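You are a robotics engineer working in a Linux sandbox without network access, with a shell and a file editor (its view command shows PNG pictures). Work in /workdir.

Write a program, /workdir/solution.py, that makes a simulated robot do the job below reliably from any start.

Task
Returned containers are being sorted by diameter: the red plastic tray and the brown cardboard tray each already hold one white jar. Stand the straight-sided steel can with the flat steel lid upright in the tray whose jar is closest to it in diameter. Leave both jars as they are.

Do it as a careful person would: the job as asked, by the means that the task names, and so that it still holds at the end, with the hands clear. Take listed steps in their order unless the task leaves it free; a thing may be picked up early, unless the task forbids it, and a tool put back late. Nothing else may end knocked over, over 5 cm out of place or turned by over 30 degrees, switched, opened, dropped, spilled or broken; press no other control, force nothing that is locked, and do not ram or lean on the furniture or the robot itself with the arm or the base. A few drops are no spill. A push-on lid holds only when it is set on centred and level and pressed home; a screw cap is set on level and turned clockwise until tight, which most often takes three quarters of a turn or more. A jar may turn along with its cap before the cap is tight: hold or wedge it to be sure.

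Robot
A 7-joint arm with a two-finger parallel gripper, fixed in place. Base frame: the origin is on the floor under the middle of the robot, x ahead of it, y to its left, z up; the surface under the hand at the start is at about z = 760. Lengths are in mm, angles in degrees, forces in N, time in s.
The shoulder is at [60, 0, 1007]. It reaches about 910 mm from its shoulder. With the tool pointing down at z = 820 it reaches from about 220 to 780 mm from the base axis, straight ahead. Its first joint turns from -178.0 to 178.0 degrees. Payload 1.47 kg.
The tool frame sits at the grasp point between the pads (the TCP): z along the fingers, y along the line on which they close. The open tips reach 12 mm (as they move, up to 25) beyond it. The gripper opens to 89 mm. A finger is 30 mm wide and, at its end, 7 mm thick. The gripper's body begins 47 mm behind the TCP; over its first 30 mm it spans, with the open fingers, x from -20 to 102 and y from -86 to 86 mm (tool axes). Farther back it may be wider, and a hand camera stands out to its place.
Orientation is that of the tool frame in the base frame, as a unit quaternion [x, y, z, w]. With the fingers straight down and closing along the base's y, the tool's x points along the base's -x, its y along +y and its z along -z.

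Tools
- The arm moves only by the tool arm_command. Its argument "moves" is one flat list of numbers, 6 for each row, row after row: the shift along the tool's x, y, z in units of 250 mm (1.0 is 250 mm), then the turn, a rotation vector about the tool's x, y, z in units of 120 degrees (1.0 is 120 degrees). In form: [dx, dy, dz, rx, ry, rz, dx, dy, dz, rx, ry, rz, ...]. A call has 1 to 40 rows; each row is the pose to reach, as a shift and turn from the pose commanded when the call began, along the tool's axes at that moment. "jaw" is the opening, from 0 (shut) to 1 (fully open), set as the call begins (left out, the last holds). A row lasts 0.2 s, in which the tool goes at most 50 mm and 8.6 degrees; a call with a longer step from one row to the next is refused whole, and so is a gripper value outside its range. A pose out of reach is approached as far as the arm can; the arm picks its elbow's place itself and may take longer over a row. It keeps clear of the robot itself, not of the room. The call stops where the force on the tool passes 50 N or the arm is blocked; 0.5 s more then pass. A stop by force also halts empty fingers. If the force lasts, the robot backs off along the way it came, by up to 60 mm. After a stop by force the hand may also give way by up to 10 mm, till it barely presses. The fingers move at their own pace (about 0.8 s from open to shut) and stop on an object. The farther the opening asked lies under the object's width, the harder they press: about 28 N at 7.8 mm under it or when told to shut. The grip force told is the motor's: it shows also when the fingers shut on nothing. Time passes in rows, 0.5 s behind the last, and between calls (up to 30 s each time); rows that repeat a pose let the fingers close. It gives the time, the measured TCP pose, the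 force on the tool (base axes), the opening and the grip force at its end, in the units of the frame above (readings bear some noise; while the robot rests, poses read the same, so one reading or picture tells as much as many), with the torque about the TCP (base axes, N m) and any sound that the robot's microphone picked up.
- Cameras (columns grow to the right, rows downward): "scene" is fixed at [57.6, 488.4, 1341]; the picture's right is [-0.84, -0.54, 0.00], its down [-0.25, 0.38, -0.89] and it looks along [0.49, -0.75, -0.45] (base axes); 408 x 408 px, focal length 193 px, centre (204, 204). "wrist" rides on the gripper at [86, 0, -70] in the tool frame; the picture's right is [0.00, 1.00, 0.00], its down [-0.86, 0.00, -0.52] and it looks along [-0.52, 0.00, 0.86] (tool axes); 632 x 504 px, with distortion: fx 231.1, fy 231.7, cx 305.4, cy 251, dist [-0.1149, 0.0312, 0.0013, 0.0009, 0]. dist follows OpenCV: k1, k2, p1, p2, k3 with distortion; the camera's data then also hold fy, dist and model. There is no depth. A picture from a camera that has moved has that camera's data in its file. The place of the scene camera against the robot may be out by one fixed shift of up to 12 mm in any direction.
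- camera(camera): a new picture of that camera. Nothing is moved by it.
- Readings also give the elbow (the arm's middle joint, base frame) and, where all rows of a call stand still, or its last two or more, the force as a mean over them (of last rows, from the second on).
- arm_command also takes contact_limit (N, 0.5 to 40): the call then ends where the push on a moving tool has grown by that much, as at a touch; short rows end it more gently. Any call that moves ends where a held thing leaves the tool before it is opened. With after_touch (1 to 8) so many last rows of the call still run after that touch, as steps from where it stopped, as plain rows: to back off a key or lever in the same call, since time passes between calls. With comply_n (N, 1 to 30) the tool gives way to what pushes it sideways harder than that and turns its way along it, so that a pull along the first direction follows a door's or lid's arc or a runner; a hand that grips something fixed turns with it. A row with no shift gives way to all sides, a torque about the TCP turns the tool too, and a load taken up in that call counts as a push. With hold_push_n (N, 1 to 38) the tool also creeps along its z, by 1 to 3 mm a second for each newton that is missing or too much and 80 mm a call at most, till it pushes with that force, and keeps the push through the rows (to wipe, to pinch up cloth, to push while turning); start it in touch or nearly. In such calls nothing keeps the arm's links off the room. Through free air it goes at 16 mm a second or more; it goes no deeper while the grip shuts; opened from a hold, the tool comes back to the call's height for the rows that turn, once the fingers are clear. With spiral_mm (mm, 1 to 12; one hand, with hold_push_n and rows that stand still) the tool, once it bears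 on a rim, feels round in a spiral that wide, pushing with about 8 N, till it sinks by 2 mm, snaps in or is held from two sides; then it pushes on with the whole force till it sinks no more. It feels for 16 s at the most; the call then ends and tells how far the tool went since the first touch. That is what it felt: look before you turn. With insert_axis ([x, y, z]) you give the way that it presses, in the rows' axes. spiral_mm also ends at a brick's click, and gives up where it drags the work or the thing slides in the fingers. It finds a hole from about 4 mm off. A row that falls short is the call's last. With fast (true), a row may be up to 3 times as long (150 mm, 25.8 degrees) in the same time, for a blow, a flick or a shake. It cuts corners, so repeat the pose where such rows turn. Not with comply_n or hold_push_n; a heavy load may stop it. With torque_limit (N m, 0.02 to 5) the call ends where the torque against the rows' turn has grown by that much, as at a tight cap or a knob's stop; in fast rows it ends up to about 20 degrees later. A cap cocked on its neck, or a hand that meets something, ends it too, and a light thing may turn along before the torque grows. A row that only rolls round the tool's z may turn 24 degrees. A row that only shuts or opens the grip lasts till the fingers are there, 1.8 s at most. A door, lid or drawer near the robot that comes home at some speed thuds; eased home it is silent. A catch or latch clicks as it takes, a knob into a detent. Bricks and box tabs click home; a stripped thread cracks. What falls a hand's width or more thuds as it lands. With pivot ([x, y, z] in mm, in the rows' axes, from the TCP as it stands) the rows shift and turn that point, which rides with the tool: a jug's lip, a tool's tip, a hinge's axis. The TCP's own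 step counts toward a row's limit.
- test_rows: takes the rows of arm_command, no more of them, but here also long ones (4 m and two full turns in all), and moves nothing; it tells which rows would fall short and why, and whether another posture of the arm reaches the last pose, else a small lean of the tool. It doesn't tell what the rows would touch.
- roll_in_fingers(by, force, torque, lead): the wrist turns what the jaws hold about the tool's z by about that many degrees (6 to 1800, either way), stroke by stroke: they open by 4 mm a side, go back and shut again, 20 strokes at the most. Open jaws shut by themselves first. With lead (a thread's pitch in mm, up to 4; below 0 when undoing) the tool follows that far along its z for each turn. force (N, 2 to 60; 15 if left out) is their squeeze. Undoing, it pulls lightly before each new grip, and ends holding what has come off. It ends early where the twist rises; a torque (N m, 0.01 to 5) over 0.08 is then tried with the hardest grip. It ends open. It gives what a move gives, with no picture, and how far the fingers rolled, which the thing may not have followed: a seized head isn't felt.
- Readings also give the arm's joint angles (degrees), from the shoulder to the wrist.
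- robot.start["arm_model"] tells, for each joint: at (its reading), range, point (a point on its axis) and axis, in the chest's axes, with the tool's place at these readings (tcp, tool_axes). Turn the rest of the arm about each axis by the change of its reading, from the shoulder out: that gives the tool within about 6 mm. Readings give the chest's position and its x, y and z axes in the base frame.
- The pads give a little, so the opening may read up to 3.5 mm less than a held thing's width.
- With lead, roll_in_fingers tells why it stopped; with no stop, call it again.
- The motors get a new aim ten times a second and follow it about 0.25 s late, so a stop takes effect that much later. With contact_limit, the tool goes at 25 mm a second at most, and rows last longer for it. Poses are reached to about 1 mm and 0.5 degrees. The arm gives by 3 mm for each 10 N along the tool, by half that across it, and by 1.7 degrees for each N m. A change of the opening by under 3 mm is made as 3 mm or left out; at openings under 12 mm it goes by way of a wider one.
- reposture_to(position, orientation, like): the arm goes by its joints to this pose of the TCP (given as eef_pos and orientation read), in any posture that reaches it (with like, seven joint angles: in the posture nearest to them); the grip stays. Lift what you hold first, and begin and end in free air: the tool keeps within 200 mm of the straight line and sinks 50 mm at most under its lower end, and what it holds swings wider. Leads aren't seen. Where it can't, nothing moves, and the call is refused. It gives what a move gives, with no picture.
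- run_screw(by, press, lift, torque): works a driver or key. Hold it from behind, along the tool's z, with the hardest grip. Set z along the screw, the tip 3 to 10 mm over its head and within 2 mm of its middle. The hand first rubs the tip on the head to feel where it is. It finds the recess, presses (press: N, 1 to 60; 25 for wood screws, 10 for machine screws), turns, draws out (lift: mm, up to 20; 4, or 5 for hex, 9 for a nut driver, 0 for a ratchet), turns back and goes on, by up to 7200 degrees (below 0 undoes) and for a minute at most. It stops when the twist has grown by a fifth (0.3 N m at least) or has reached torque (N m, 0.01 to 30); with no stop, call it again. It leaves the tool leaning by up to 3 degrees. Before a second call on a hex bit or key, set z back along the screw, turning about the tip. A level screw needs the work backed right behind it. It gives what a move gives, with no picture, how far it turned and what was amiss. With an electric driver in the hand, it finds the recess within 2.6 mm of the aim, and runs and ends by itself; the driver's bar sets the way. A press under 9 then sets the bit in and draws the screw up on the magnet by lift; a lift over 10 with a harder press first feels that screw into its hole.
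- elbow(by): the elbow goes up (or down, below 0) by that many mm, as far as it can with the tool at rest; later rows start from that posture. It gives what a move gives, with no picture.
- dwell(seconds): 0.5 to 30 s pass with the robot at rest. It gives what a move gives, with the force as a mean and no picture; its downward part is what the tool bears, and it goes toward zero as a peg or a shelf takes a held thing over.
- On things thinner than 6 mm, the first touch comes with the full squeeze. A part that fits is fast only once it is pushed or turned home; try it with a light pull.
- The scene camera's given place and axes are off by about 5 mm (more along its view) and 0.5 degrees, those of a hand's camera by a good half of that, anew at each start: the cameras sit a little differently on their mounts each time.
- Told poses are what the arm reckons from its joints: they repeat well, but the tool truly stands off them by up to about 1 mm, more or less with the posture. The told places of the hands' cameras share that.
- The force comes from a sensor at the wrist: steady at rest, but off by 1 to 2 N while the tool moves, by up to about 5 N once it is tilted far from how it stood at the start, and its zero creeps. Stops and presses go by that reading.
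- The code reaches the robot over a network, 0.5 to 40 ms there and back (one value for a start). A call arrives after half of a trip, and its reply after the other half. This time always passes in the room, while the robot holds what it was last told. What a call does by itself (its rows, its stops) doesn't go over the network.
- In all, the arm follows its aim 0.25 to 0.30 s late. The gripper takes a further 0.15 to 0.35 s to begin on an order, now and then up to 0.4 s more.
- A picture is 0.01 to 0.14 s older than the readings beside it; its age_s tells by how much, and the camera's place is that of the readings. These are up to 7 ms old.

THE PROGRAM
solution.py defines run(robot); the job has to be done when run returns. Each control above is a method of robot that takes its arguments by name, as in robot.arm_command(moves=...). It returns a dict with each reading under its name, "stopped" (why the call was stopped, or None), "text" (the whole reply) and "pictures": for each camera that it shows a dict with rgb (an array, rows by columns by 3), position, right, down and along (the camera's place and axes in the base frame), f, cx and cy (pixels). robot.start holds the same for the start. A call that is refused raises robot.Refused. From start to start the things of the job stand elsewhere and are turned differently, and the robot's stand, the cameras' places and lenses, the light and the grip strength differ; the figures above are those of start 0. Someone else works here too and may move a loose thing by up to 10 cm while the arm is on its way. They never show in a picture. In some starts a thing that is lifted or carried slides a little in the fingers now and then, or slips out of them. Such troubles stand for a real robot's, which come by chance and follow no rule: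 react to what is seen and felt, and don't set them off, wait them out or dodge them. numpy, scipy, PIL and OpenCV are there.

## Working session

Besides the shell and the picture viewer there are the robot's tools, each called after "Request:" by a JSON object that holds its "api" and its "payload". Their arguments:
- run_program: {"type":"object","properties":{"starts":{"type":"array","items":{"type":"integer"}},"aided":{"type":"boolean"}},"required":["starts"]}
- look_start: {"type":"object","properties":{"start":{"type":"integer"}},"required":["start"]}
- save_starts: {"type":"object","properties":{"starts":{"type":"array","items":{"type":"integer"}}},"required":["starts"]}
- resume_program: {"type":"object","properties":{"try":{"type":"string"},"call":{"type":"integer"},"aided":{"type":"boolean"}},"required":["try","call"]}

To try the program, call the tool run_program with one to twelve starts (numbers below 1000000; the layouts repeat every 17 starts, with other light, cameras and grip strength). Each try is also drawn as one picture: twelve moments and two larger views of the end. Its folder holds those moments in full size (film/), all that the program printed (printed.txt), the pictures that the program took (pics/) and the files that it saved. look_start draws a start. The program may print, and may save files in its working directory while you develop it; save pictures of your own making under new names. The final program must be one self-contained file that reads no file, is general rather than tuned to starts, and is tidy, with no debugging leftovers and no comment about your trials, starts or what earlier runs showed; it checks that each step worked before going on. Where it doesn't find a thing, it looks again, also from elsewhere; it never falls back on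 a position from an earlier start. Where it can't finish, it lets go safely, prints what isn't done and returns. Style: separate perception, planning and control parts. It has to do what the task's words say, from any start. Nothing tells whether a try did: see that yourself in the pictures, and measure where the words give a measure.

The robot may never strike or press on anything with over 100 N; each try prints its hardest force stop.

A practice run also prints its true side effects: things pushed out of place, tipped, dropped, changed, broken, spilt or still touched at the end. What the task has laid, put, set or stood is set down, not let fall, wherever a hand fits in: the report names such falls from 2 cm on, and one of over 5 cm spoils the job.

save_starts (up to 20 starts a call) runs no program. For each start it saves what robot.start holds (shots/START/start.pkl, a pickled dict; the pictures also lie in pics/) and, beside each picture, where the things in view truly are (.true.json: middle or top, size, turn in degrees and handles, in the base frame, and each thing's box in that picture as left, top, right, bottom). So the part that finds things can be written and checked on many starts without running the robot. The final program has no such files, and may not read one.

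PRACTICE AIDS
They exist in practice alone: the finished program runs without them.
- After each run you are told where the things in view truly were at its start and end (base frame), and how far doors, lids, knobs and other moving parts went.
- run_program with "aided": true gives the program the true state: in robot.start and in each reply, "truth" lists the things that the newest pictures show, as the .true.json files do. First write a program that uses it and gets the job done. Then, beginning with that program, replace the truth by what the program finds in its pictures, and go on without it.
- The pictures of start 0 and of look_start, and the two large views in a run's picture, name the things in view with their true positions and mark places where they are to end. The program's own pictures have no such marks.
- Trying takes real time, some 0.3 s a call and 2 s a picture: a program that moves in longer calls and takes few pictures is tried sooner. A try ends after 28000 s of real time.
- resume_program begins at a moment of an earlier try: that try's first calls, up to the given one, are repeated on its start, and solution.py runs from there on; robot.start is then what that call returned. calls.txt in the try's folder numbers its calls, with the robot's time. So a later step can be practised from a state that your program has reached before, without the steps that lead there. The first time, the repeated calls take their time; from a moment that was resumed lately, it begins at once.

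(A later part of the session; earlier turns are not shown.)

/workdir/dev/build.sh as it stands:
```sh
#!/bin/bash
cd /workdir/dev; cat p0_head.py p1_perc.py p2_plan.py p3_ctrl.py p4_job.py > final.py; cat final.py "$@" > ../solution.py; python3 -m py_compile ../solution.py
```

```bash
cd /workdir/dev && ./build.sh && wc -l /workdir/solution.py && cat /workdir/solution.py | sed -n 1,420p
```

```text
1223 /workdir/solution.py
"""Stand the steel can in the tray whose jar is closest to it in diameter.

Lengths are in mm, angles in degrees, forces in N; places are in the base frame.
The parts are: geometry, perception, planning, control, and the job that joins them.
"""
from contextlib import suppress
from dataclasses import dataclass, replace

import cv2
import numpy as np
from scipy.ndimage import gaussian_filter1d, maximum_filter
from scipy.optimize import least_squares
from scipy.spatial.transform import Rotation

TABLE_Z = 760.0
WORK_AREA = ((180.0, -480.0), (1020.0, 480.0))   # x, y corners of the searched part of the table
UP = np.array([0.0, 0.0, 1.0])

MAX_OPENING = 89.0
CAMERA_AT = np.array([86.0, 0.0, -70.0])         # wrist camera in the tool frame
CAMERA_PITCH = 31.0                              # tool lean at which that camera looks straight down
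WALL = 5.0                                       # thickness of a tray's floor and walls


class Trouble(Exception):
    """The job cannot be carried on; the message says what is missing."""


# ------------------------------------------------------------------ geometry

def heading(angle):
    return np.array([np.cos(np.radians(angle)), np.sin(np.radians(angle))])


def bearing(vector):
    return float(np.degrees(np.arctan2(vector[1], vector[0])))


def wrap(angle, period=360.0):
    return (angle + period / 2) % period - period / 2


def at_height(xy, z):
    xy = np.asarray(xy, float)[..., :2]
    return np.concatenate([xy, np.broadcast_to(z, xy.shape[:-1])[..., None]], -1)


def length(vectors):
    return np.linalg.norm(vectors, axis=-1)


def tool_frame(azimuth, lean):
    """Tool axes (columns): fingers leaning from straight down toward the azimuth, camera on that side."""
    turn = Rotation.from_euler("yz", [-lean, azimuth], degrees=True).as_matrix()
    return turn @ np.diag([1.0, -1.0, -1.0])


def attitude(frame):
    """The azimuth and lean of such a frame."""
    return bearing(frame[:, 0]), float(np.degrees(np.arcsin(frame[2, 0])))


@dataclass
class Container:
    """An upright can or jar: the middle of its lid's top, the lid's radius and the body's."""
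    top: np.ndarray
    lid_radius: float
    radius: float = 0.0
    height: float = 0.0

    @property
    def xy(self):
        return self.top[:2]

    @property
    def outer_radius(self):
        return max(self.radius, self.lid_radius)

    def distance(self, points):
        side = np.maximum(length(points[..., :2] - self.xy) - self.outer_radius, 0)
        return np.hypot(side, np.maximum(points[..., 2] - self.top[2], 0))


@dataclass
class Grip:
    """How the can sits in the fingers: at this lean of the tool it is upright, with the
    middle of its lid's top that far ahead of the TCP and above it."""
    lean: float
    ahead: float
    above: float

    def differs_from(self, other):
        """Whether the can sits elsewhere, by more than a view of it may be out."""
        return np.hypot(self.ahead - other.ahead, self.above - other.above) > 7


@dataclass
class Tray:
    """An open box, given by the outer edge of its rim."""
    name: str
    xy: np.ndarray
    yaw: float
    half: np.ndarray
    rim_z: float
    jar: Container = None

    @property
    def middle(self):
        return at_height(self.xy, self.rim_z)

    @property
    def axes(self):
        return np.array([heading(self.yaw), heading(self.yaw + 90)])

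    def outside_by(self, points):
        """Horizontal distance beyond the rim's outer edge, below zero within it."""
        over = np.abs((points[..., :2] - self.xy) @ self.axes.T) - self.half
        return length(np.maximum(over, 0)) + np.minimum(over.max(-1), 0)

    def distance(self, points):
        """Distance to the nearest wall or the jar."""
        side = np.maximum(np.abs(self.outside_by(points) + WALL / 2) - WALL / 2, 0)
        to_wall = np.hypot(side, np.maximum(points[..., 2] - self.rim_z, 0))
        return np.minimum(to_wall, self.jar.distance(points))

    def differs_from(self, other):
        """Whether tray or jar stand elsewhere, by more than one slanted view may be out."""
        swing = np.radians(abs(self.yaw - other.yaw)) * self.half.max()
        return max(length(self.xy - other.xy), swing, length(self.jar.xy - other.jar.xy)) > 12


# ---------------------------------------------------------------- perception

TRAY_HUES = {"red tray": (-15.0, 12.0), "cardboard tray": (20.0, 42.0)}
CELL = 2.0                                       # size of a cell in maps of the table


def box_corners(xs, ys, zs):
    return np.array([[x, y, z] for x in xs for y in ys for z in zs], float)


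def grid_over(low, high):
    xs, ys = (np.arange(a, b + CELL, CELL) for a, b in zip(low, high))
    return np.stack(np.meshgrid(xs, ys, indexing="ij"), -1)


def grid_around(xy, reach):
    return grid_over(np.asarray(xy) - reach, np.asarray(xy) + reach)


def sharp_edges(detail):
    """Steps and thin lines, faint or strong: per pixel a vector of doubled angle, of length 1 at most."""
    def slope(image):
        return cv2.Sobel(image, -1, 1, 0, scale=1 / 8) + 1j * cv2.Sobel(image, -1, 0, 1, scale=1 / 8)

    step = slope(detail)
    parts = np.concatenate([step, 1.4 * slope(step.real.copy()), 1.4 * slope(step.imag.copy())], axis=2)
    directed = (parts ** 2).sum(2)
    directed = cv2.GaussianBlur(np.dstack([directed.real, directed.imag]), (0, 0), 1.0)
    energy = cv2.GaussianBlur((np.abs(parts) ** 2).sum(2), (0, 0), 1.0)
    grain = np.percentile(energy, 30) + 0.005
    return (directed / (maximum_filter(energy, 5) + 2 * grain)[..., None]).astype(np.float32)


class View:
    """A white-balanced wrist picture with the pose it was taken from."""

    def __init__(self, picture, tcp, frame, opening, mount_error):
        self.picture, self.tcp, self.frame, self.opening = picture, tcp, frame, opening
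        self.axes = np.array([picture["right"], picture["down"], picture["along"]])
        rgb = cv2.GaussianBlur(picture["rgb"].astype(np.float32), (0, 0), 0.8)
        brightest, darkest = rgb.max(2), rgb.min(2)
        pale = (darkest > 0.7 * brightest) & (brightest > np.percentile(brightest, 60))
        unclipped = pale & (brightest < 250)
        white = np.median(rgb[unclipped if unclipped.any() else brightest >= 0], axis=0)
        rgb = np.clip(rgb * (0.75 / white), 0, 1).astype(np.float32)
        self.lab = cv2.cvtColor(rgb, cv2.COLOR_RGB2Lab)
        self.hsv = cv2.cvtColor(rgb, cv2.COLOR_RGB2HSV)
        self.detail = self.lab - cv2.GaussianBlur(self.lab, (0, 0), 2.5)
        self.edges = sharp_edges(self.detail)
        self.remount(mount_error)

    def remount(self, mount_error):
        """Correct the camera's told place (tool axes) and mask what the hand hides."""
        self.origin = self.picture["position"] + self.frame @ mount_error
        self.open_view = np.zeros(self.lab.shape[:2], np.uint8)
        self.open_view[3:-3, 3:-3] = 1
        pad, tip = self.opening / 2, 10 + (MAX_OPENING - self.opening) / 3
        self.hide(self.from_tool(box_corners((23, -20), (-60, -40, 0, 40, 60), (-45, -70))))
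        finger = box_corners((-15, 18), (pad - 2, pad + 10), (tip, -22))
        knuckle = box_corners((-12, 18), (pad - 2, pad + 16), (-18, -36))
        link = box_corners((-12, 20), (pad, pad + 20), (-30, -70))
        for part in (finger, knuckle, link):
            for side in (1, -1):
                self.hide(self.from_tool(part * [1, side, 1]))

    def from_tool(self, points):
        return self.tcp + points @ self.frame.T

    def from_level(self, points):
        """Points given as ahead of the TCP, to its left and above it."""
        return self.tcp + points @ Rotation.from_euler("z", attitude(self.frame)[0], degrees=True).as_matrix().T

    def hide(self, points):
        """Leave out the pixels within the outline of these points."""
        pixels = np.clip(self.project(points), -4000, 4000).astype(np.int32)
        cv2.fillConvexPoly(self.open_view, cv2.convexHull(pixels), 0)

    def hide_held(self, can, grip):
        ring = [grip.ahead, 0] + (can.lid_radius + 4) * heading(np.arange(0, 360, 15)).T
        self.hide(self.from_level(np.vstack([at_height(ring, grip.above + 3),
                                             at_height(ring, grip.above - can.height - 3)])))

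    def project(self, points):
        lens = self.picture
        q = (points - self.origin) @ self.axes.T
        depth = np.maximum(q[..., 2], 1.0)
        u, v = np.clip(q[..., 0] / depth, -2.5, 2.5), np.clip(q[..., 1] / depth, -2.5, 2.5)
        k1, k2, p1, p2, k3 = lens.get("dist", np.zeros(5))
        r2 = u * u + v * v
        gain = 1 + r2 * (k1 + r2 * (k2 + r2 * k3))
        column = lens["f"] * (u * gain + 2 * p1 * u * v + p2 * (r2 + 2 * u * u)) + lens["cx"]
        row = lens.get("fy", lens["f"]) * (v * gain + p1 * (r2 + 2 * v * v) + 2 * p2 * u * v) + lens["cy"]
        return np.stack([column, row], -1)

    def sample(self, image, points):
        """The image's values at a 2-D array of points, and whether each is in sight."""
        pixels = self.project(points).astype(np.float32)
        return (cv2.remap(image, pixels, None, cv2.INTER_LINEAR),
                cv2.remap(self.open_view, pixels, None, cv2.INTER_NEAREST) > 0)

    def pixel_size(self, point):
        return length(point - self.origin) / self.picture["f"]

    def slant(self, point):
        """Angle from the vertical at which the point is seen."""
        return np.degrees(np.arctan2(length(point[:2] - self.origin[:2]), self.origin[2] - point[2]))

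    def chroma(self):
        return length(self.lab[..., 1:])

    def tray_colour(self, name):
        """How strongly each pixel has that tray's colour, from 0 to 1."""
        low, high = TRAY_HUES[name]
        hue = wrap(self.hsv[..., 0])
        in_hue = np.clip((hue - low) / 6 + 1, 0, 1) * np.clip((high - hue) / 6 + 1, 0, 1)
        vivid = np.clip((self.hsv[..., 1] - 0.25) / 0.25, 0, 1)
        return (in_hue * vivid * np.clip((self.chroma() - 6) / 8, 0, 1)).astype(np.float32)


def peak_offsets(strength, offsets):
    """For each row of an edge profile: where its peak lies, and how high it is."""
    strength = gaussian_filter1d(strength, 1.5, axis=1)
    return offsets[strength.argmax(1)], strength.max(1)


def finger_edges(opening):
    """Points on the pads' outline as the wrist camera sees it, and its direction there (tool frame)."""
    pad, front, back, tip, thick = opening / 2, 16.4, -12.4, 8.1, 7.1
    lines = (((front, pad + 2, tip), (front, pad + thick - 2, tip), 4),
             ((front - 5, pad, tip), (back + 5, pad, tip), 8),
             ((back, pad, tip - 5), (back, pad, tip - 24), 8),
             ((front, pad + thick, tip - 2), (front, pad + thick, tip - 10), 4))
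    points = np.vstack([np.linspace(a, b, n) for a, b, n in lines])
    ways = np.vstack([np.tile(np.subtract(b, a) / length(np.subtract(b, a)), (n, 1)) for a, b, n in lines])
    return np.vstack([points, points * [1, -1, 1]]), np.vstack([ways, ways * [1, -1, 1]])


def find_mount_error(views):
    """How far the camera sits off its told place, from where the open fingers show in its pictures."""
    still_dark = np.max([view.picture["rgb"].max(2) for view in views], 0).astype(np.float32)
    still_dark = cv2.GaussianBlur(np.minimum(still_dark, 110), (0, 0), 0.7)
    view = views[0]
    view.remount(np.zeros(3))
    points, ways = finger_edges(view.opening)
    error = np.zeros(3)

    def pixels(shift):
        return view.project(view.from_tool(points - shift))

    normals = (pixels(-ways) - pixels(error))[:, ::-1] * [1, -1]
    normals /= length(normals)[:, None]
    for reach in (18, 10, 5, 3):
        offsets = np.arange(-reach, reach + 0.1, 0.25)
        probes = (pixels(error)[:, None] + normals[:, None] * offsets[:, None]).astype(np.float32)
        profile = cv2.remap(still_dark, probes, None, cv2.INTER_LINEAR)
        found, _ = peak_offsets(np.abs(np.gradient(profile, axis=1)), offsets)
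        edges = pixels(error) + normals * found[:, None]
        fit = least_squares(lambda shift: ((pixels(shift) - edges) * normals).sum(1),
                            error, loss="soft_l1", f_scale=0.5)
        error = fit.x
    return error if np.median(np.abs(fit.fun)) < 1 and length(error) < 20 else None


def slide_along_rays(points, origins, z):
    """Where the rays from the origins through the points meet the height z."""
    share = (z - origins[:, 2]) / (points[:, 2] - origins[:, 2])
    return origins[:, :2] + share[:, None] * (points - origins)[:, :2]


def edge_field(view, grid, z):
    """Edge directions on the plane at height z, as complex numbers of doubled angle, and where it is seen."""
    plane = at_height(grid, z)
    edges, seen = view.sample(view.edges, plane)
    pixels = view.project(plane)
    to_plane = np.gradient(pixels, axis=0) + 1j * np.gradient(pixels, axis=1)
    normal = np.sqrt(edges[..., 0] + 1j * edges[..., 1])
    turned = (normal.real * to_plane[..., 0] + normal.imag * to_plane[..., 1]) ** 2
    return seen * np.abs(normal) ** 2 * turned / (np.abs(turned) + 1e-9), seen


def find_discs(views, grid, heights, radii, least):
    """Level circles that show in the views, as (score, Container), the clearest first."""
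    size = int(max(radii) / CELL) + 4
    offset = CELL * (np.arange(-size, size + 1)[:, None] + 1j * np.arange(-size, size + 1))
    rings = [np.exp(-0.5 * ((np.abs(offset) - radius) / 1.0) ** 2) for radius in radii]
    turn = np.exp(2j * np.angle(offset))

    def correlate(image, kernel):
        return cv2.filter2D(image.astype(np.float32), -1, kernel.astype(np.float32),
                            borderType=cv2.BORDER_CONSTANT)

    best = np.zeros(grid.shape[:2])
    shape = np.zeros(grid.shape)
    for z in heights:
        field, seen = (sum(parts) for parts in zip(*(edge_field(view, grid, z) for view in views)))
        for radius, ring in zip(radii, rings):
            ring = ring / ring.sum()
            votes = correlate(field.real, ring * turn.real) + correlate(field.imag, ring * turn.imag)
            score = votes / np.maximum(correlate(seen, ring), min(len(views), 2) * 0.8)
            shape[score > best] = z, radius
            best = np.maximum(best, score)
    peaks = np.argwhere((best == maximum_filter(best, 21)) & (best > least))
    found = [(best[i, j], Container(at_height(grid[i, j], shape[i, j, 0]), shape[i, j, 1])) for i, j in peaks]
    return sorted(found, key=lambda pair: -pair[0])


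def rim_points(view, top, radius, reach):
    """For each seen sector of a level circle, the sharp step or line that lies close to it."""
    pixel = view.pixel_size(top)
    offsets = np.arange(-reach - 2 * pixel, reach + 2 * pixel, pixel / 4)
    normals = at_height(heading(np.arange(0, 360, 1.0)).T, 0.0)
    detail, seen = view.sample(view.detail, top + normals[:, None] * (radius + offsets)[:, None])
    profiles = detail.reshape(40, 9, len(offsets), 3).mean(1)
    step, line = (gaussian_filter1d(profiles, 2, axis=1, order=order) for order in (1, 2))
    strength = gaussian_filter1d((step ** 2 + (4 * line) ** 2).sum(2), 2, axis=1)
    peaks = (strength == maximum_filter(strength, (1, 7))) & (np.abs(offsets) < reach + pixel)
    found = offsets[(peaks * strength ** 0.25 * np.exp(-(offsets / (reach + pixel)) ** 2)).argmax(1)]
    return (top + normals[4::9] * (radius + found)[:, None])[seen.reshape(40, -1).all(1)]


def fit_lid(views, guess, free="xyzr"):
    """Fit the free values of a lid's circle to the edges near it; None if they do not bear it out."""
    values = np.append(guess.top, guess.lid_radius)
    which = np.array([key in free for key in "xyzr"])
    for reach in (5.0, 3.0, 2.5):
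        found = [rim_points(view, values[:3], values[3], reach) for view in views]
        points = np.vstack(found)
        origins = np.vstack([np.tile(view.origin, (len(part), 1)) for view, part in zip(views, found)])
        if len(views) > 1:
            # On the near side the lid's lower edge shows too, and would falsify its height.
            far_side = ((points - origins) * (points - values[:3]))[:, :2].sum(1) > 0
            points, origins = points[far_side], origins[far_side]
        if len(points) < 16:
            return None
        slack = 0.6 + 0.4 * length(points - origins) / views[0].picture["f"]

        def misfit(trial):
            values[which] = trial
            return (length(slide_along_rays(points, origins, values[2]) - values[:2]) - values[3]) / slack

        rest = misfit(least_squares(misfit, values[which], loss="cauchy").x)
    if np.mean(np.abs(rest) < 1.5) < 0.5:
        return None
    return replace(guess, top=values[:3], lid_radius=values[3])


def track_lid(view, known, reach):
    """A known container's present place within reach of its last one, from one view; None if not seen."""
    grid = grid_around(known.xy, reach + known.lid_radius + 6)
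    for _, disc in find_discs([view], grid, [known.top[2]], [known.lid_radius], least=0.22)[:3]:
        found = fit_lid([view], replace(known, top=disc.top), free="xy")
        if found is not None and length(found.xy - known.xy) < reach:
            return found
    return None


def measure_lid(views, disc):
    """The lid fitted to a disc, if at least two of the views each show it there; else None."""
    lid = fit_lid(views, disc)
    if lid is None or sum(track_lid(view, lid, 8) is not None for view in views) < 2:
        return None
    return lid


def side_votes(view, container, radii, side, white):
    """For each of the radii, how clearly a slanted view shows the body's left (1) or right (-1) side there."""
    away = container.xy - view.origin[:2]
    spread = np.degrees(np.arcsin(np.minimum(radii / length(away), 1)))
    outline = container.xy + radii[:, None] * heading(bearing(away) + side * (90 + spread)).T
    heights = np.arange(TABLE_Z + 15, container.top[2] - 18, 2.0)
    lab, seen = view.sample(view.lab, np.array([at_height(outline, z) for z in heights]))
    whiteness = lab[..., 0] - length(lab[..., 1:])
    drop = -gaussian_filter1d(whiteness, 2, axis=1, order=1) * seen.all(1)[:, None]
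    drop = gaussian_filter1d(drop, 4, axis=0)
    edge = np.maximum(drop, 0) if white else np.abs(drop)
    return (edge / (edge.max(1, keepdims=True) + (0.5 if white else 0.1))).sum(0)


def body_radius(views, container, span, white):
    """The radius of the body under a lid, within that span about the lid's; None if its sides do not show."""
    radii = container.lid_radius + np.arange(*span, 0.25)
    votes = np.zeros(len(radii))
    for view in views:
        if container.top[2] > TABLE_Z + 40 and 20 < view.slant(container.top) < 50:
            # The body may show a little to one side of its place, which leaves its width as it is.
            votes += np.max([side_votes(view, container, radii + shift, 1, white)
                             + side_votes(view, container, radii - shift, -1, white)
                             for shift in np.linspace(-1.5, 1.5, 7)], axis=0)
    return float(radii[votes.argmax()]) if votes.max() > 8 else None
```

```bash
sed -n 420,830p /workdir/solution.py
```

```text
    return float(radii[votes.argmax()]) if votes.max() > 8 else None


def looks_like_steel(views, container):
    """Whether the lid is an even, colourless mid grey in the steepest view that shows it."""
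    patch = at_height(grid_around(container.xy, container.lid_radius / 2), container.top[2])
    for view in sorted(views, key=lambda v: v.slant(container.top)):
        lab, seen = view.sample(view.lab, patch)
        if seen.mean() > 0.5:
            lightness, *tint = np.median(lab[seen], axis=0)
            return 35 < lightness < 78 and length(tint) < 6 and lab[seen][:, 0].std() < 5
    return False


def find_can_lids(views, grid, heights, least):
    """Steel discs over the table of a can's size that the fingers can span, as (score, Container), the clearest first."""
    discs = find_discs(views, grid, heights, np.arange(34.5, MAX_OPENING / 2, 1.5), least)
    return [(score, disc) for score, disc in discs
            if disc.xy[0] > WORK_AREA[0][0] + disc.lid_radius and looks_like_steel(views, disc)]


def guess_cans(views):
    """Where the can may stand, from overviews taken one by one; the likeliest place first."""
    found = [(score - 0.005 * max(view.slant(disc.top) - 30, 0), disc) for view in views
             for score, disc in find_can_lids([view], grid_over(*WORK_AREA), [TABLE_Z + 110], least=0.25)]
    guesses = []
    for _, disc in sorted(found, key=lambda pair: -pair[0]):
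        if all(length(disc.xy - other.xy) > 60 for other in guesses):
            guesses.append(disc)
    return guesses


def measure_can(views, guess):
    """The can near the guess, if the views show a steel lid on a body about as wide; else None."""
    grid = grid_around(guess.xy, 160)
    for _, disc in find_can_lids(views, grid, TABLE_Z + np.arange(80, 150, 6), least=0.3)[:3]:
        can = measure_lid(views, disc)
        if can is not None and looks_like_steel(views, can):
            can.radius = body_radius(views, can, (-7, 0.1), white=False)
            if can.radius is not None:
                return replace(can, height=can.top[2] - TABLE_Z)
    return None


def find_trays(view, name):
    """Rough rectangles of that tray's colour and of a tray's size, the fullest first."""
    grid = grid_over(*WORK_AREA)
    z = TABLE_Z + 80
    colour, seen = view.sample(view.tray_colour(name), at_height(grid, z))
    mask = cv2.morphologyEx(((colour > 0.5) & seen).astype(np.uint8), cv2.MORPH_CLOSE, np.ones((3, 3)))
    mask = cv2.morphologyEx(mask, cv2.MORPH_OPEN, np.ones((3, 3)))
    found = []
    for contour in cv2.findContours(mask, cv2.RETR_EXTERNAL, cv2.CHAIN_APPROX_SIMPLE)[0]:
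        middle, size, angle = cv2.minAreaRect(grid[contour[:, 0, 1], contour[:, 0, 0]].astype(np.float32))
        area = cv2.contourArea(contour) * CELL ** 2
        if min(size) > 100 and max(size) < 400 and area > 0.4 * np.prod(size):
            found.append((area, Tray(name, np.array(middle), angle, np.array(size) / 2, z)))
    return [tray for _, tray in sorted(found, key=lambda pair: -pair[0])]


def guess_trays(views, name):
    """Where that tray may stand, from overviews; the one seen most steeply first."""
    found = [(view.slant(tray.middle), tray) for view in views for tray in find_trays(view, name)]
    return [tray for _, tray in sorted(found, key=lambda pair: pair[0])]


def tray_edges(view, tray, reach, with_foot):
    """Where a tray's colour ends within reach of its outline: the points, their sides, and how many were sought.

    The outline is the rim where a wall's outer face is turned away, and the wall's foot where that face shows.
    """
    sides = np.repeat([[1, 0], [-1, 0], [0, 1], [0, -1]], 20, axis=0)
    on_rim = sides + sides[:, ::-1] * np.tile(np.linspace(-0.85, 0.85, 20), 4)[:, None]
    outline = at_height(tray.xy + (on_rim * tray.half) @ tray.axes, tray.rim_z)
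    normals = at_height(sides @ tray.axes, 0.0)
    face_shows = ((view.origin - outline) * normals).sum(1) > 0
    outline[face_shows, 2] = TABLE_Z
    offsets = np.arange(-reach, reach + 0.1, 0.4)
    profile, seen = view.sample(view.tray_colour(tray.name), outline[:, None] + normals[:, None] * offsets[:, None])
    found, drop = peak_offsets(-np.gradient(profile, offsets, axis=1), offsets)
    sought = seen.all(1) & (with_foot | ~face_shows)
    clear = sought & (drop > 0.06)
    return (outline + normals * found[:, None])[clear], sides[clear], sought.sum()


def fit_tray(views, guess, resize):
    """Fit a tray to where its colour ends, as (share of its outline that agrees, Tray); (0, None) if unseen."""
    def tray_from(values):
        tray = replace(guess, xy=values[:2], yaw=values[2])
        return replace(tray, half=values[3:5], rim_z=values[5]) if resize else tray

    values = np.array([*guess.xy, guess.yaw, *guess.half, guess.rim_z])[:6 if resize else 3]
    pixel = views[0].pixel_size(guess.middle) / np.cos(np.radians(views[0].slant(guess.middle)))
    for reach in (30, 15, 5 * pixel, 3 * pixel):
        points, which, sought = zip(*(tray_edges(view, tray_from(values), reach, not resize) for view in views))
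        origins = np.vstack([np.tile(view.origin, (len(part), 1)) for view, part in zip(views, points)])
        points, which = np.vstack(points), np.vstack(which)
        if len(points) < 15 or len(np.unique(which, axis=0)) < (4 if resize else 2):
            return 0.0, None
        start = values

        def misfit(trial):
            t = tray_from(trial)
            z = np.where(points[:, 2] > TABLE_Z, t.rim_z, TABLE_Z)
            local = (slide_along_rays(points, origins, z) - t.xy) @ t.axes.T
            return np.append((local * which).sum(1) - np.abs(which) @ t.half, 0.02 * (trial - start))

        fit = least_squares(misfit, values, loss="cauchy", f_scale=reach / 4)
        values = fit.x
    return np.sum(np.abs(fit.fun[:len(points)]) < 2 * pixel) / sum(sought), tray_from(values)


def measure_jar(views, tray):
    """The jar in a tray: a lid that is not steel on a pale body. None if there is none."""
    grid = grid_around(tray.xy, tray.half.max() + 20)
    for _, disc in find_discs(views, grid, TABLE_Z + np.arange(55, 170, 6), np.arange(22, 54, 2.0), least=0.2)[:5]:
        if tray.outside_by(disc.xy) > -disc.lid_radius or looks_like_steel(views, disc):
            continue
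        jar = measure_lid(views, disc)
        if jar is not None:
            jar.radius = body_radius(views, jar, (-8, 25), white=True)
            if jar.radius is not None:
                return jar
    return None


def measure_tray(views, guess):
    """The tray near the guess with its jar, from views of which the first is from above; else None."""
    near = [t for t in find_trays(views[0], guess.name) if length(t.xy - guess.xy) < 200]
    agreement, tray = fit_tray(views, near[0], resize=True) if near else (0.0, None)
    if agreement < 0.6 or not 25 < tray.rim_z - TABLE_Z < 160:
        return None
    tray.jar = measure_jar(views, tray)
    return tray if tray.jar is not None else None


def track_tray(view, known):
    """The present places of a known tray and its jar, from one view; None if either is not seen."""
    jar = track_lid(view, known.jar, 130)
    if jar is None:
        return None
    with_jar = fit_tray([view], replace(known, xy=known.xy + jar.xy - known.jar.xy), resize=False)
    in_place = fit_tray([view], known, resize=False)
    agreement, tray = in_place if in_place[0] > with_jar[0] + 0.1 else with_jar
    if agreement < 0.55 or tray.outside_by(jar.xy) > WALL - jar.radius:
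        return None
    return replace(tray, jar=jar)


def rim_is_missing(view, tray):
    """Whether the view shows a good part of where the tray's rim should be, and mostly no rim there."""
    points, _, sought = tray_edges(view, tray, 13, with_foot=False)
    return sought >= 12 and len(points) < 0.4 * sought


def measure_grip(view, can, grip):
    """How the can sits in the fingers now, from the outline of its lid; None if that is not seen."""
    shifts = box_corners(grip.ahead + np.arange(-15, 16), (-1.5, 0, 1.5), np.arange(-28, 5) + grip.above)
    circle = at_height(can.lid_radius * heading(np.arange(0, 360, 6)).T, 0.0)
    lids = view.from_level(shifts[:, None] + circle)
    pixels = view.project(lids) @ [1, 1j]
    along = np.roll(pixels, 1, axis=1) - np.roll(pixels, -1, axis=1)
    edges = view.sample(view.edges, lids)[0] @ [1, 1j]
    scores = -(edges * np.conj(along / np.abs(along)) ** 2).real.mean(1)
    ahead, _, above = shifts[scores.argmax()]
    return replace(grip, ahead=ahead, above=above) if scores.max() > 0.3 else None


def clutter_map(views, can):
    """A function that gives, for points near the can, the distance to anything that is not bare table."""
    grid = grid_around(can.xy, 260)
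    bare = np.zeros(grid.shape[:2], bool)
    for view in reversed(views):
        lab, seen = view.sample(view.lab, at_height(grid, TABLE_Z))
        bare[seen] = ((length(lab[..., 1:]) < 7) & (lab[..., 0] > 35))[seen]
    bare |= length(grid - can.xy) < can.lid_radius + 5
    bare = cv2.morphologyEx(bare.astype(np.uint8), cv2.MORPH_CLOSE, np.ones((3, 3)))
    bare = cv2.morphologyEx(bare, cv2.MORPH_OPEN, np.ones((15, 15)))
    distance = cv2.distanceTransform(bare, cv2.DIST_L2, 3) * CELL

    def room_at(points):
        cells = np.clip(np.rint((points[..., :2] - grid[0, 0]) / CELL), 0, len(grid) - 1).astype(int)
        return distance[cells[..., 0], cells[..., 1]]

    return room_at


# ------------------------------------------------------------------ planning

MAST_XY = np.array([-100.0, 165.0])              # the post on the robot's stand
PASS_OVER = 28.0                                 # gap under the carried can
HAND_GAP = 6.0                                   # least gap between the hand and a tray or jar


def hand_outline():
    """Points on the open hand, its camera and its plug box (tool frame)."""
    pad = MAX_OPENING / 2
    half = np.vstack([box_corners((-15, 0, 16), (pad, pad + 9), (12, -5, -22)),
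                      box_corners((-13, 15), (pad + 17,), (-22, -35)),
                      box_corners((-20, 20), (0, 30, 60, 86), (-47, -77)),
                      box_corners((-38, 38), (0, 30), (-100, -150)),
                      box_corners((-66, -54, -42), (0, 15), (-85, -125)),
                      box_corners((70, 102), (0, 25), (-47, -77))])
    return np.vstack([half, half * [1, -1, 1]])


HAND = hand_outline()


@dataclass
class Pose:
    tcp: np.ndarray
    azimuth: float
    lean: float

    @property
    def frame(self):
        return tool_frame(self.azimuth, self.lean)

    def at(self, xy=None, z=None):
        return replace(self, tcp=at_height(self.tcp if xy is None else xy, self.tcp[2] if z is None else z))

    def raised(self, by):
        return self.at(z=self.tcp[2] + by)


class Reach:
    """What the arm can reach with its elbow up, from the link lengths of its model."""

    def __init__(self, start):
        model = start["arm_model"]
        points = np.array(model["point"], float)
        tool_z = np.array(model["tool_axes"][2], float)
        last_link = np.array(model["tcp"]) - points[5]
        self.shoulder = np.array(start["chest position"]) + points[1]
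        self.upper_arm, self.forearm = length(points[3] - points[1]), length(points[5] - points[3])
        self.hand = last_link @ tool_z
        self.hand_offset = length(last_link - self.hand * tool_z)

    def wrist(self, pose):
        """The wrist's place from the shoulder."""
        tool_z = pose.frame[:, 2]
        behind = pose.tcp - self.hand * tool_z - self.shoulder
        across = behind - (behind @ tool_z) * tool_z
        return behind - self.hand_offset * across / max(length(across), 1e-6)

    def elbow(self, pose):
        """The elbow's place when it is as high as it can be."""
        wrist = self.wrist(pose)
        span = length(wrist)
        fold = np.arccos(min((span ** 2 + self.upper_arm ** 2 - self.forearm ** 2) / (2 * span * self.upper_arm), 1))
        rise = np.arctan2(wrist[2], length(wrist[:2])) + fold
        return self.shoulder + self.upper_arm * np.append(np.cos(rise) * heading(bearing(wrist)), np.sin(rise))

    def strain(self, pose):
        """Zero for an easy pose, more as the arm gets stretched or cramped, infinite where it cannot go."""
        wrist = self.wrist(pose)
        span, turn = length(wrist), bearing(wrist)
        spare = self.upper_arm + self.forearm - span
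        if spare < 2 or span < 150 or abs(turn) > 100 or abs(turn - pose.azimuth) > 140:
            return np.inf
        from_mast, from_axis = length(self.elbow(pose)[:2] - MAST_XY), length(wrist[:2])
        if from_mast < 115 or from_axis < 100:
            return np.inf
        return (max(10 - spare, 0) + 0.02 * max(260 - span, 0)
                + 0.1 * max(150 - from_mast, 0) + 0.1 * max(160 - from_axis, 0))

    def posture(self, pose):
        """Joint angles of the plain elbow-up kind, roughly at that pose."""
        turn = bearing(self.wrist(pose))
        return [turn, -20.0, 0.0, 120.0, 0.0, 60.0, turn - pose.azimuth]

    def bearing_of(self, xy):
        return bearing(xy[:2] - self.shoulder[:2])


def cheapest(options):
    """The (cost, choice) of least cost; (inf, None) if there is none that can be done."""
    return min([(np.inf, None)] + options, key=lambda option: option[0])


def behind_hand(ways):
    """Which of these directions from the camera (tool axes) the open fingers or the hand's body hide."""
    toward_hand = np.degrees(np.arctan2(-ways[:, 0], ways[:, 2])) - CAMERA_PITCH
    sideways = np.degrees(np.arcsin(np.abs(ways[:, 1]) / length(ways)))
    return (toward_hand > 33) | ((toward_hand > 7) & (sideways > 16))


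def plan_view(reach, camera, target, spread):
    """A pose that brings the camera to that place, or near it, with the fingers clear of that far round the target."""
    ring = at_height(heading(np.arange(0, 360, 20)).T, 0.0)
    area = target + spread * np.vstack([ring, ring / 2])
    best_way = tool_frame(0, CAMERA_PITCH - 5).T @ -UP
    radial = reach.bearing_of(camera)
    options = []
    for shift in (0, -30, 30, -60, 60, -100, 100, -160):
        place = camera + at_height(shift * heading(radial), 0.0)
        for turn in (0, -30, 30, -60, 60, -90, 90):
            for lean in (0, 15, CAMERA_PITCH, 45):
                frame = tool_frame(radial + turn, lean)
                pose = Pose(place - frame @ CAMERA_AT, radial + turn, lean)
                way = (target - place) @ frame / length(target - place)
                off_middle = np.degrees(np.arccos(np.clip(way @ best_way, -1, 1)))
                hidden = behind_hand((area - place) @ frame).mean()
                cost = 0.5 * off_middle + 150 * hidden + 0.15 * abs(turn) + 0.5 * abs(shift)
                options.append((cost + 3 * reach.strain(pose), pose))
    return cheapest(options)[1]


def choose_tray(trays, can):
    return min(trays, key=lambda tray: abs(tray.jar.radius - can.radius))


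def stands_in(can, tray):
    return tray.outside_by(can.xy) < WALL - can.radius


def room_for(can, tray, spots):
    """The gap that the can would have all round at these spots of the tray."""
    to_jar = length(spots - tray.jar.xy) - tray.jar.outer_radius
    return np.minimum(-tray.outside_by(spots) - WALL, to_jar) - can.outer_radius


def carry_height(can, tray, grip):
    """The height of the TCP at which the held can passes over rim and jar."""
    return max(tray.rim_z, tray.jar.top[2]) + PASS_OVER + can.height - grip.above


def standing_pose(can, grip, foot, azimuth):
    """The pose at which the held can stands upright with its foot at that point."""
    return Pose(foot + at_height(-grip.ahead * heading(azimuth), can.height - grip.above), azimuth, grip.lean)


def plan_placing(reach, can, tray, grip):
    """The cost and the pose at which the held can stands in the tray, clear of everything."""
    spots = grid_around(tray.xy, tray.half.max()).reshape(-1, 2)
    room = room_for(can, tray, spots)
    band = np.rint(length(spots - reach.shoulder[:2]) / 4)
    roomiest = [np.flatnonzero(band == b)[room[band == b].argmax()] for b in np.unique(band[room > 3])]
    best = (np.inf, None)
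    for index in sorted(roomiest, key=lambda i: -room[i]):
        tightness = max(34 - room[index], 0)
        if tightness >= best[0]:
            break
        foot = at_height(spots[index], TABLE_Z + WALL)
        for turn in (0, -10, 10, -20, 20, -30, 30, -45, 45):
            pose = standing_pose(can, grip, foot, reach.bearing_of(foot) + turn)
            strain = max(reach.strain(pose), reach.strain(pose.at(z=carry_height(can, tray, grip))))
            gap = tray.distance(pose.tcp + HAND @ pose.frame.T).min() if strain < np.inf else 0
            if gap >= HAND_GAP:
                best = cheapest([best, (tightness + strain + max(16 - gap, 0) + 0.03 * abs(turn), pose)])
    return best


def plan_putting_back(reach, can, grip, taken_from, room_at):
    """Poses at which the held can stands on the table: where it was taken from, then free spots round there."""
    ring = taken_from.tcp[:2] + 100 * heading(np.arange(0, 360, 30)).T
    feet = [taken_from.tcp[:2]] + [xy for xy in sorted(ring, key=room_at, reverse=True)
                                   if room_at(xy) > can.outer_radius + 20]
    poses = [standing_pose(can, grip, at_height(xy, TABLE_Z), taken_from.azimuth) for xy in feet]
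    return poses[:1] + [pose for pose in poses[1:] if reach.strain(pose) < np.inf]


def plan_overlook(reach, tray, over_spot):
    """A pose short of the spot and above it, from which the camera sees tray and jar past the held can."""
    camera = over_spot.frame @ CAMERA_AT
    slant = 0.85 * over_spot.lean + 2            # halfway between the can and the picture's edge
    options = [(1000.0, over_spot)]
    for higher in (10, 40, 70):
        z = over_spot.tcp[2] + higher
        back = (z + camera[2] - tray.rim_z) * np.tan(np.radians(slant)) * heading(over_spot.azimuth)
        pose = over_spot.at((tray.xy + tray.jar.xy) / 2 - back - camera[:2], z)
        options.append((reach.strain(pose) - 0.03 * higher, pose))
    return cheapest(options)[1]


def plan_grasp(reach, can, trays, room_at, lean, depth):
    """The cost and the pose round the lid with that lean, from the side where the hand has the most room."""
    options = []
    for turn in range(-130, 131, 10):
        pose = Pose(can.top - depth * UP, reach.bearing_of(can.xy) + turn, lean)
        hand = pose.tcp + HAND @ pose.frame.T
        gap = min(tray.distance(hand).min() for tray in trays)
        lowness = np.maximum(TABLE_Z + 165 - hand[:, 2], 0)
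        crowding = np.sum(lowness * np.maximum(1 - room_at(hand) / 15, 0)) / lowness.sum()
        if gap >= HAND_GAP / 2:
            strain = max(reach.strain(pose), reach.strain(pose.raised(150)))
            options.append((strain + 40 * crowding + max(20 - gap, 0) + 0.03 * abs(turn), pose))
    return cheapest(options)


def plan_pick(reach, can, tray, trays, room_at):
    """The pose to take the can at, or None.

    The can stays upright only if the hand keeps its lean, so the lean has to suit the tray as well:
    leaning lets the hand reach farther.
    """
    options = []
    for lean in range(0, 51, 5):
        for depth in (21, 15, 9):
            place_cost, spot = plan_placing(reach, can, tray, Grip(lean, 0.0, depth))
            if spot is not None:
                grasp_cost, grasp = plan_grasp(reach, can, trays, room_at, lean, depth)
                options.append((place_cost + grasp_cost + 0.2 * lean - 0.4 * depth, grasp))
    return cheapest(options)[1]


# ------------------------------------------------------------------- control

SAFE_Z = 1060.0                                  # TCP height at which the empty hand may swing round
CLEAR_Z = 1000.0                                 # TCP height at which it is clear of everything
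```

```bash
sed -n 830,1230p /workdir/solution.py
```

```text
CLEAR_Z = 1000.0                                 # TCP height at which it is clear of everything


class Setback(Exception):
    """A step did not work; the job can be taken up again after a new look."""


class Arm:
    """Moves the hand and takes pictures with it."""

    def __init__(self, robot):
        self.robot = robot
        self.reach = Reach(robot.start)
        self.reading = robot.start
        self.mount_error = np.zeros(3)

    @property
    def tcp(self):
        return np.array(self.reading["eef_pos"], float)

    @property
    def frame(self):
        return Rotation.from_quat(self.reading["orientation"]).as_matrix()

    @property
    def pose(self):
        return Pose(self.tcp, *attitude(self.frame))

    @property
    def opening(self):
        return self.reading["gripper_width"]

    def is_at(self, pose, within=4.0):
        turn = Rotation.from_matrix(self.frame.T @ pose.frame).magnitude()
        return length(self.tcp - pose.tcp) < within and np.degrees(turn) < 3

    def _send(self, tcps, frames, **options):
        """Run through these poses, one to a row; tells whether the call was stopped."""
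        rows = [np.append(self.frame.T @ (tcp - self.tcp) / 250,
                          Rotation.from_matrix(self.frame.T @ frame).as_rotvec(degrees=True) / 120)
                for tcp, frame in zip(tcps, frames)]
        self.reading = self.robot.arm_command(moves=np.ravel(rows).tolist(), **options)
        return self.reading["stopped"] is not None

    def move(self, goal, step=40.0, **options):
        """Go straight to the goal, by that many mm a row; tells whether the move was stopped."""
        start = self.pose
        turn = np.hypot(goal.azimuth - start.azimuth, goal.lean - start.lean)
        rows = int(max(length(goal.tcp - start.tcp) / step, turn / 7)) + 1
        shares = np.arange(1, rows + 1) / rows
        for part in np.array_split(shares, -(-rows // 40)):
            tcps = [start.tcp + s * (goal.tcp - start.tcp) for s in part]
            frames = [tool_frame(start.azimuth + s * (goal.azimuth - start.azimuth),
                                 start.lean + s * (goal.lean - start.lean)) for s in part]
            if self._send(tcps, frames, **options):
                return True
        return False

    def rise_to(self, z, step=30.0):
        """Go straight up, if the hand is lower than that."""
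        rows = int((z - self.tcp[2]) / step) + 1
        if z > self.tcp[2] + 2:
            self._send(np.linspace(self.tcp, at_height(self.tcp, z), rows + 1)[1:], [self.frame] * rows)

    def reposture(self, goal):
        """Swing the empty hand to the goal by the joints, into the plain elbow-up posture."""
        self.rise_to(SAFE_Z)
        high = goal.at(z=max(goal.tcp[2], SAFE_Z))
        self.reading = self.robot.reposture_to(
            position=high.tcp.tolist(), orientation=Rotation.from_matrix(high.frame).as_quat().tolist(),
            like=self.reach.posture(high))

    def travel(self, goal):
        """Bring the empty hand to a pose in free air."""
        self.rise_to(min(goal.tcp[2], 970.0))
        self.move(goal)
        if not self.is_at(goal, within=10):
            try:
                self.reposture(goal)
            except self.robot.Refused as refusal:
                raise Setback(f"the arm cannot get to {goal.tcp.round()}") from refusal
            self.move(goal)
        if not self.is_at(goal, within=10):
            raise Setback(f"the arm did not get to {goal.tcp.round()}")
        self.keep_elbow_up()

    def keep_elbow_up(self):
        sag = self.reach.elbow(self.pose)[2] - self.reading["elbow"][2]
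        if sag > 70:
            with suppress(self.robot.Refused):
                self.reading = self.robot.elbow(by=float(sag))

    def lower_until_touch(self, goal):
        """Go gently toward the goal; tells whether something has stopped the hand, twice at one height."""
        for _ in range(5):
            before = self.tcp[2]
            if not self.move(goal, step=5, contact_limit=4):
                return False
            if before - self.tcp[2] < 3:
                return True
        return False

    def set_jaw(self, jaw):
        self._send([self.tcp], [self.frame], jaw=jaw)

    def open_jaw(self):
        if self.opening < MAX_OPENING - 3:
            self.set_jaw(1.0)

    def look(self):
        picture = self.robot.camera(camera="wrist")["pictures"]["wrist"]
        return View(picture, self.tcp, self.frame, self.opening, self.mount_error)

    def look_from(self, camera, target, spread):
        pose = plan_view(self.reach, camera, target, spread)
        if pose is None:
            raise Setback(f"the camera cannot be brought near {camera.round()}")
        self.travel(pose)
        return self.look()

    def look_round(self, point, spread, height, swing):
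        """A view from over the point, and a slanted one from either side; swing turns these round it."""
        radial = self.reach.bearing_of(point)
        over = point + at_height(-25 * heading(radial), height)
        side = at_height(0.6 * height * heading(radial + swing + 90), 0.0)
        right, middle, left = (self.look_from(over + k * side, point, spread) for k in (-1, 0, 1))
        return [middle, right, left]


# ----------------------------------------------------------------------- job

SURVEY_Z = 1220.0
FIRST_SURVEY = ((420.0, 120.0), (420.0, -110.0), (690.0, 20.0))
WIDER_SURVEY = ((600.0, -260.0), (780.0, 0.0), (600.0, 260.0), (340.0, 260.0), (340.0, 0.0))
SWINGS = (0.0, 30.0, -30.0)                      # after a miss, the next close look is from other sides
ATTEMPTS = 7


class Job:
    def __init__(self, robot):
        self.arm = Arm(robot)
        self.trays = {}
        self.can = None
        self.room_at = None
        self.grip = None
        self.taken_from = None
        self.has_fallen = False
        self.misses = 0
        self.missed_at = {}

    def do(self):
        views = self.first_look()
        problem = None
        for _ in range(ATTEMPTS):
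            try:
                for name in TRAY_HUES:
                    self.trays[name] = self.find_tray(name, views)
                self.find_can(views)
                name = choose_tray(self.trays.values(), self.can).name
                if self.has_fallen or not stands_in(self.can, self.trays[name]):
                    self.pick(self.trays[name])
                    self.deliver(name)
                    self.check_result(name)
                self.arm.rise_to(CLEAR_Z)
                jars = ", ".join(f"{2 * t.jar.radius:.0f} mm in the {t.name}" for t in self.trays.values())
                print(f"Done: the can ({2 * self.can.radius:.0f} mm) stands in the {name}; jars: {jars}.")
                return
            except Setback as setback:
                problem = setback
                print(f"Looking again: {setback}.")
                self.let_go_safely()
                views = None
        raise Trouble(problem)

    # finding things

    def survey(self, places):
        return [self.arm.look_from(at_height(xy, SURVEY_Z), at_height(xy, TABLE_Z), 50) for xy in places]

    def surveys(self, views):
        """Overviews of the table, as they are needed: those at hand, new ones, then from elsewhere."""
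        if views is not None:
            yield views
        yield self.survey(FIRST_SURVEY)
        yield self.survey(WIDER_SURVEY)

    def first_look(self):
        """Survey the table, and learn from these pictures how the camera sits on the hand."""
        arm = self.arm
        arm.open_jaw()
        xy = FIRST_SURVEY[0]
        arm.reposture(plan_view(arm.reach, at_height(xy, SURVEY_Z), at_height(xy, TABLE_Z), 50))
        views = []
        for places in (FIRST_SURVEY, WIDER_SURVEY):
            views += self.survey(places)
            error = find_mount_error(views)
            if error is not None:
                arm.mount_error = error
                break
        for view in views:
            view.remount(arm.mount_error)
        return views

    def examine(self, measure, guess, middle, spread, height):
        """Look round a guess from that height over it; gives what the measure makes of that, and the views."""
        views = self.arm.look_round(middle, spread, height, SWINGS[self.misses % len(SWINGS)])
        found = measure(views, guess)
        self.misses = self.misses + 1 if found is None else 0
        return found, views

    def find_tray(self, name, views):
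        known = self.trays.get(name)
        if known is not None:
            tray = track_tray(self.arm.look_from(known.middle + 320 * UP, known.middle, 130), known)
            if tray is not None:
                return tray
        for overview in self.surveys(views):
            for guess in guess_trays(overview, name)[:2]:
                tray, _ = self.examine(measure_tray, guess, guess.middle, spread=130, height=290)
                if tray is not None:
                    return tray
        raise Setback(f"the {name} with its jar is not found")

    def find_can(self, views):
        if self.can is not None and self.inspect_can(self.can):
            return
        for overview in self.surveys(views):
            guesses = [guess for guess in guess_cans(overview) if not self.is_a_jar(guess)]
            if any(self.inspect_can(guess) for guess in guesses[:2]):
                return
        raise Setback("the can is not found standing")

    def inspect_can(self, guess):
        """Measure the can from close by; gives the views, or None if it does not stand near the guess."""
        can, views = self.examine(measure_can, guess, guess.top, spread=60, height=230)
        if can is None or self.is_a_jar(can):
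            return None
        self.can, self.room_at = can, clutter_map(views, can)
        return views

    def is_a_jar(self, container):
        return any(length(container.xy - tray.jar.xy) < tray.jar.radius for tray in self.trays.values())

    def miss(self, thing, xy):
        """A view from the way does not show the thing: give up the step and look for it afresh.

        If that has been done and the thing was found unmoved, the view is at fault, and the step goes on by touch.
        """
        before, self.missed_at[thing] = self.missed_at.get(thing), xy
        if before is None or length(before - xy) > 8:
            raise Setback(f"the {thing} is not seen where it was")

    # moving the can

    def pick(self, tray):
        arm = self.arm
        grasp = plan_pick(arm.reach, self.can, tray, list(self.trays.values()), self.room_at)
        if grasp is None:
            raise Trouble(f"there is no clear way to take the can to a free spot in the {tray.name}")
        arm.travel(grasp.at(z=self.can.top[2] + 120))
        grasp = grasp.at(self.confirm_can())
        if arm.move(grasp.at(z=self.can.top[2] + 45), step=25):
            raise Setback("the hand met something over the can")
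        grasp = grasp.at(self.confirm_can())
        if not arm.is_at(grasp.at(z=arm.tcp[2]), within=1.5):
            arm.move(grasp.at(z=arm.tcp[2]))
        if arm.move(grasp, step=8, contact_limit=6) or not arm.is_at(grasp):
            raise Setback("the fingers did not get round the lid")
        arm.set_jaw(0.0)
        if not self.holding():
            raise Setback("the fingers did not close on the lid")
        self.grip = Grip(grasp.lean, 0.0, self.can.top[2] - arm.tcp[2])
        self.taken_from = arm.pose
        self.has_fallen = False

    def confirm_can(self):
        """The place of the can under the hand, from a new picture."""
        can = track_lid(self.arm.look(), self.can, 12)
        if can is None:
            self.miss("can", self.can.xy)
        else:
            self.can = can
        return self.can.xy

    def holding(self):
        return abs(self.arm.opening - 2 * self.can.lid_radius) < 10 and self.arm.reading["gripper_force"] > 8

    def check_hold(self):
        if not self.holding():
            self.can = replace(self.can, top=at_height(self.arm.tcp, self.can.top[2]))
            self.grip, self.has_fallen = None, True
            raise Setback("the can slipped from the fingers")

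    def carry_to(self, goal, step=30.0):
        stopped = self.arm.move(goal, step)
        self.check_hold()
        if stopped or not self.arm.is_at(goal, within=6):
            raise Setback("the way with the can was blocked")

    def look_past_can(self):
        """A view with the held can left out; it also tells whether the can has slid in the fingers."""
        view = self.arm.look()
        grip = measure_grip(view, self.can, self.grip)
        if grip is not None and grip.differs_from(self.grip):
            print("The can has slid in the fingers; allowing for it.")
            self.grip = grip
        view.hide_held(self.can, self.grip)
        return view

    def over(self, pose, tray):
        """That pose, with the can upright and high enough to pass over the tray."""
        return replace(pose, lean=self.grip.lean).at(z=carry_height(self.can, tray, self.grip))

    def spot_in(self, tray):
        spot = plan_placing(self.arm.reach, self.can, tray, self.grip)[1]
        if spot is None:
            raise Setback(f"with this grip there is no free spot in the {tray.name}")
        return spot

    def deliver(self, name):
        """Carry the can to the tray, looking for both again on the way, and stand it on the tray's floor."""
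        arm, tray = self.arm, self.trays[name]
        for approach in range(3):
            self.carry_to(self.over(arm.pose, tray), step=25)
            self.carry_to(plan_overlook(arm.reach, tray, self.over(self.spot_in(tray), tray)))
            seen = track_tray(self.look_past_can(), tray)
            if seen is None:
                self.miss(name, tray.xy)
            elif seen.differs_from(tray):
                print(f"The {name} or its jar stands elsewhere now; allowing for it.")
                self.trays[name] = tray = seen
            self.carry_to(self.over(self.spot_in(tray), tray))
            if rim_is_missing(self.look_past_can(), tray) and approach == 0:
                continue
            if self.set_down_in(tray):
                return
        raise Setback(f"the can did not come down on the floor of the {name}")

    def set_down_in(self, tray):
        """Tells whether the can was stood in the tray; if not, it is still held."""
        arm = self.arm
        spot = self.spot_in(tray)
        if not arm.is_at(self.over(spot, tray)):
            self.carry_to(self.over(spot, tray))
        landed = self.land_at(spot)
        self.check_hold()
        if landed:
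            self.release()
        return landed

    def land_at(self, spot):
        """Lower the can; tells whether it has come to stand at about the height of that pose."""
        return self.arm.lower_until_touch(spot.raised(-12)) and self.arm.tcp[2] < spot.tcp[2] + 25

    def release(self):
        arm, grip = self.arm, self.grip
        self.can = replace(self.can, top=arm.tcp + at_height(grip.ahead * heading(arm.pose.azimuth), grip.above))
        self.grip = None
        arm.open_jaw()
        arm.rise_to(self.can.top[2] + 100, step=20)

    def check_result(self, name):
        views = self.inspect_can(self.can)
        tray = track_tray(views[0], self.trays[name]) if views else None
        if tray is None or not stands_in(self.can, tray):
            raise Setback(f"the can is not seen standing in the {name}, next to the jar")

    def put_back(self):
        """Stand the held can on the table, where it was taken from or near there."""
        arm = self.arm
        z = max(carry_height(self.can, tray, self.grip) for tray in self.trays.values())
        for spot in plan_putting_back(arm.reach, self.can, self.grip, self.taken_from, self.room_at)[:4]:
            arm.rise_to(z)
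            arm.move(spot.at(z=z), step=30)
            if not self.holding() or self.land_at(spot):
                break
        self.release()

    def let_go_safely(self):
        """Put the can back if it is in the hand, and lift the open hand clear."""
        if self.grip is not None and self.holding():
            self.put_back()
        self.grip = None
        self.arm.open_jaw()
        self.arm.rise_to(CLEAR_Z)


def run(robot):
    job = Job(robot)
    try:
        job.do()
    except (Trouble, Setback, robot.Refused) as problem:
        job.let_go_safely()
        print(f"Not done: standing the can in the tray with the closest jar ({problem}).")
```

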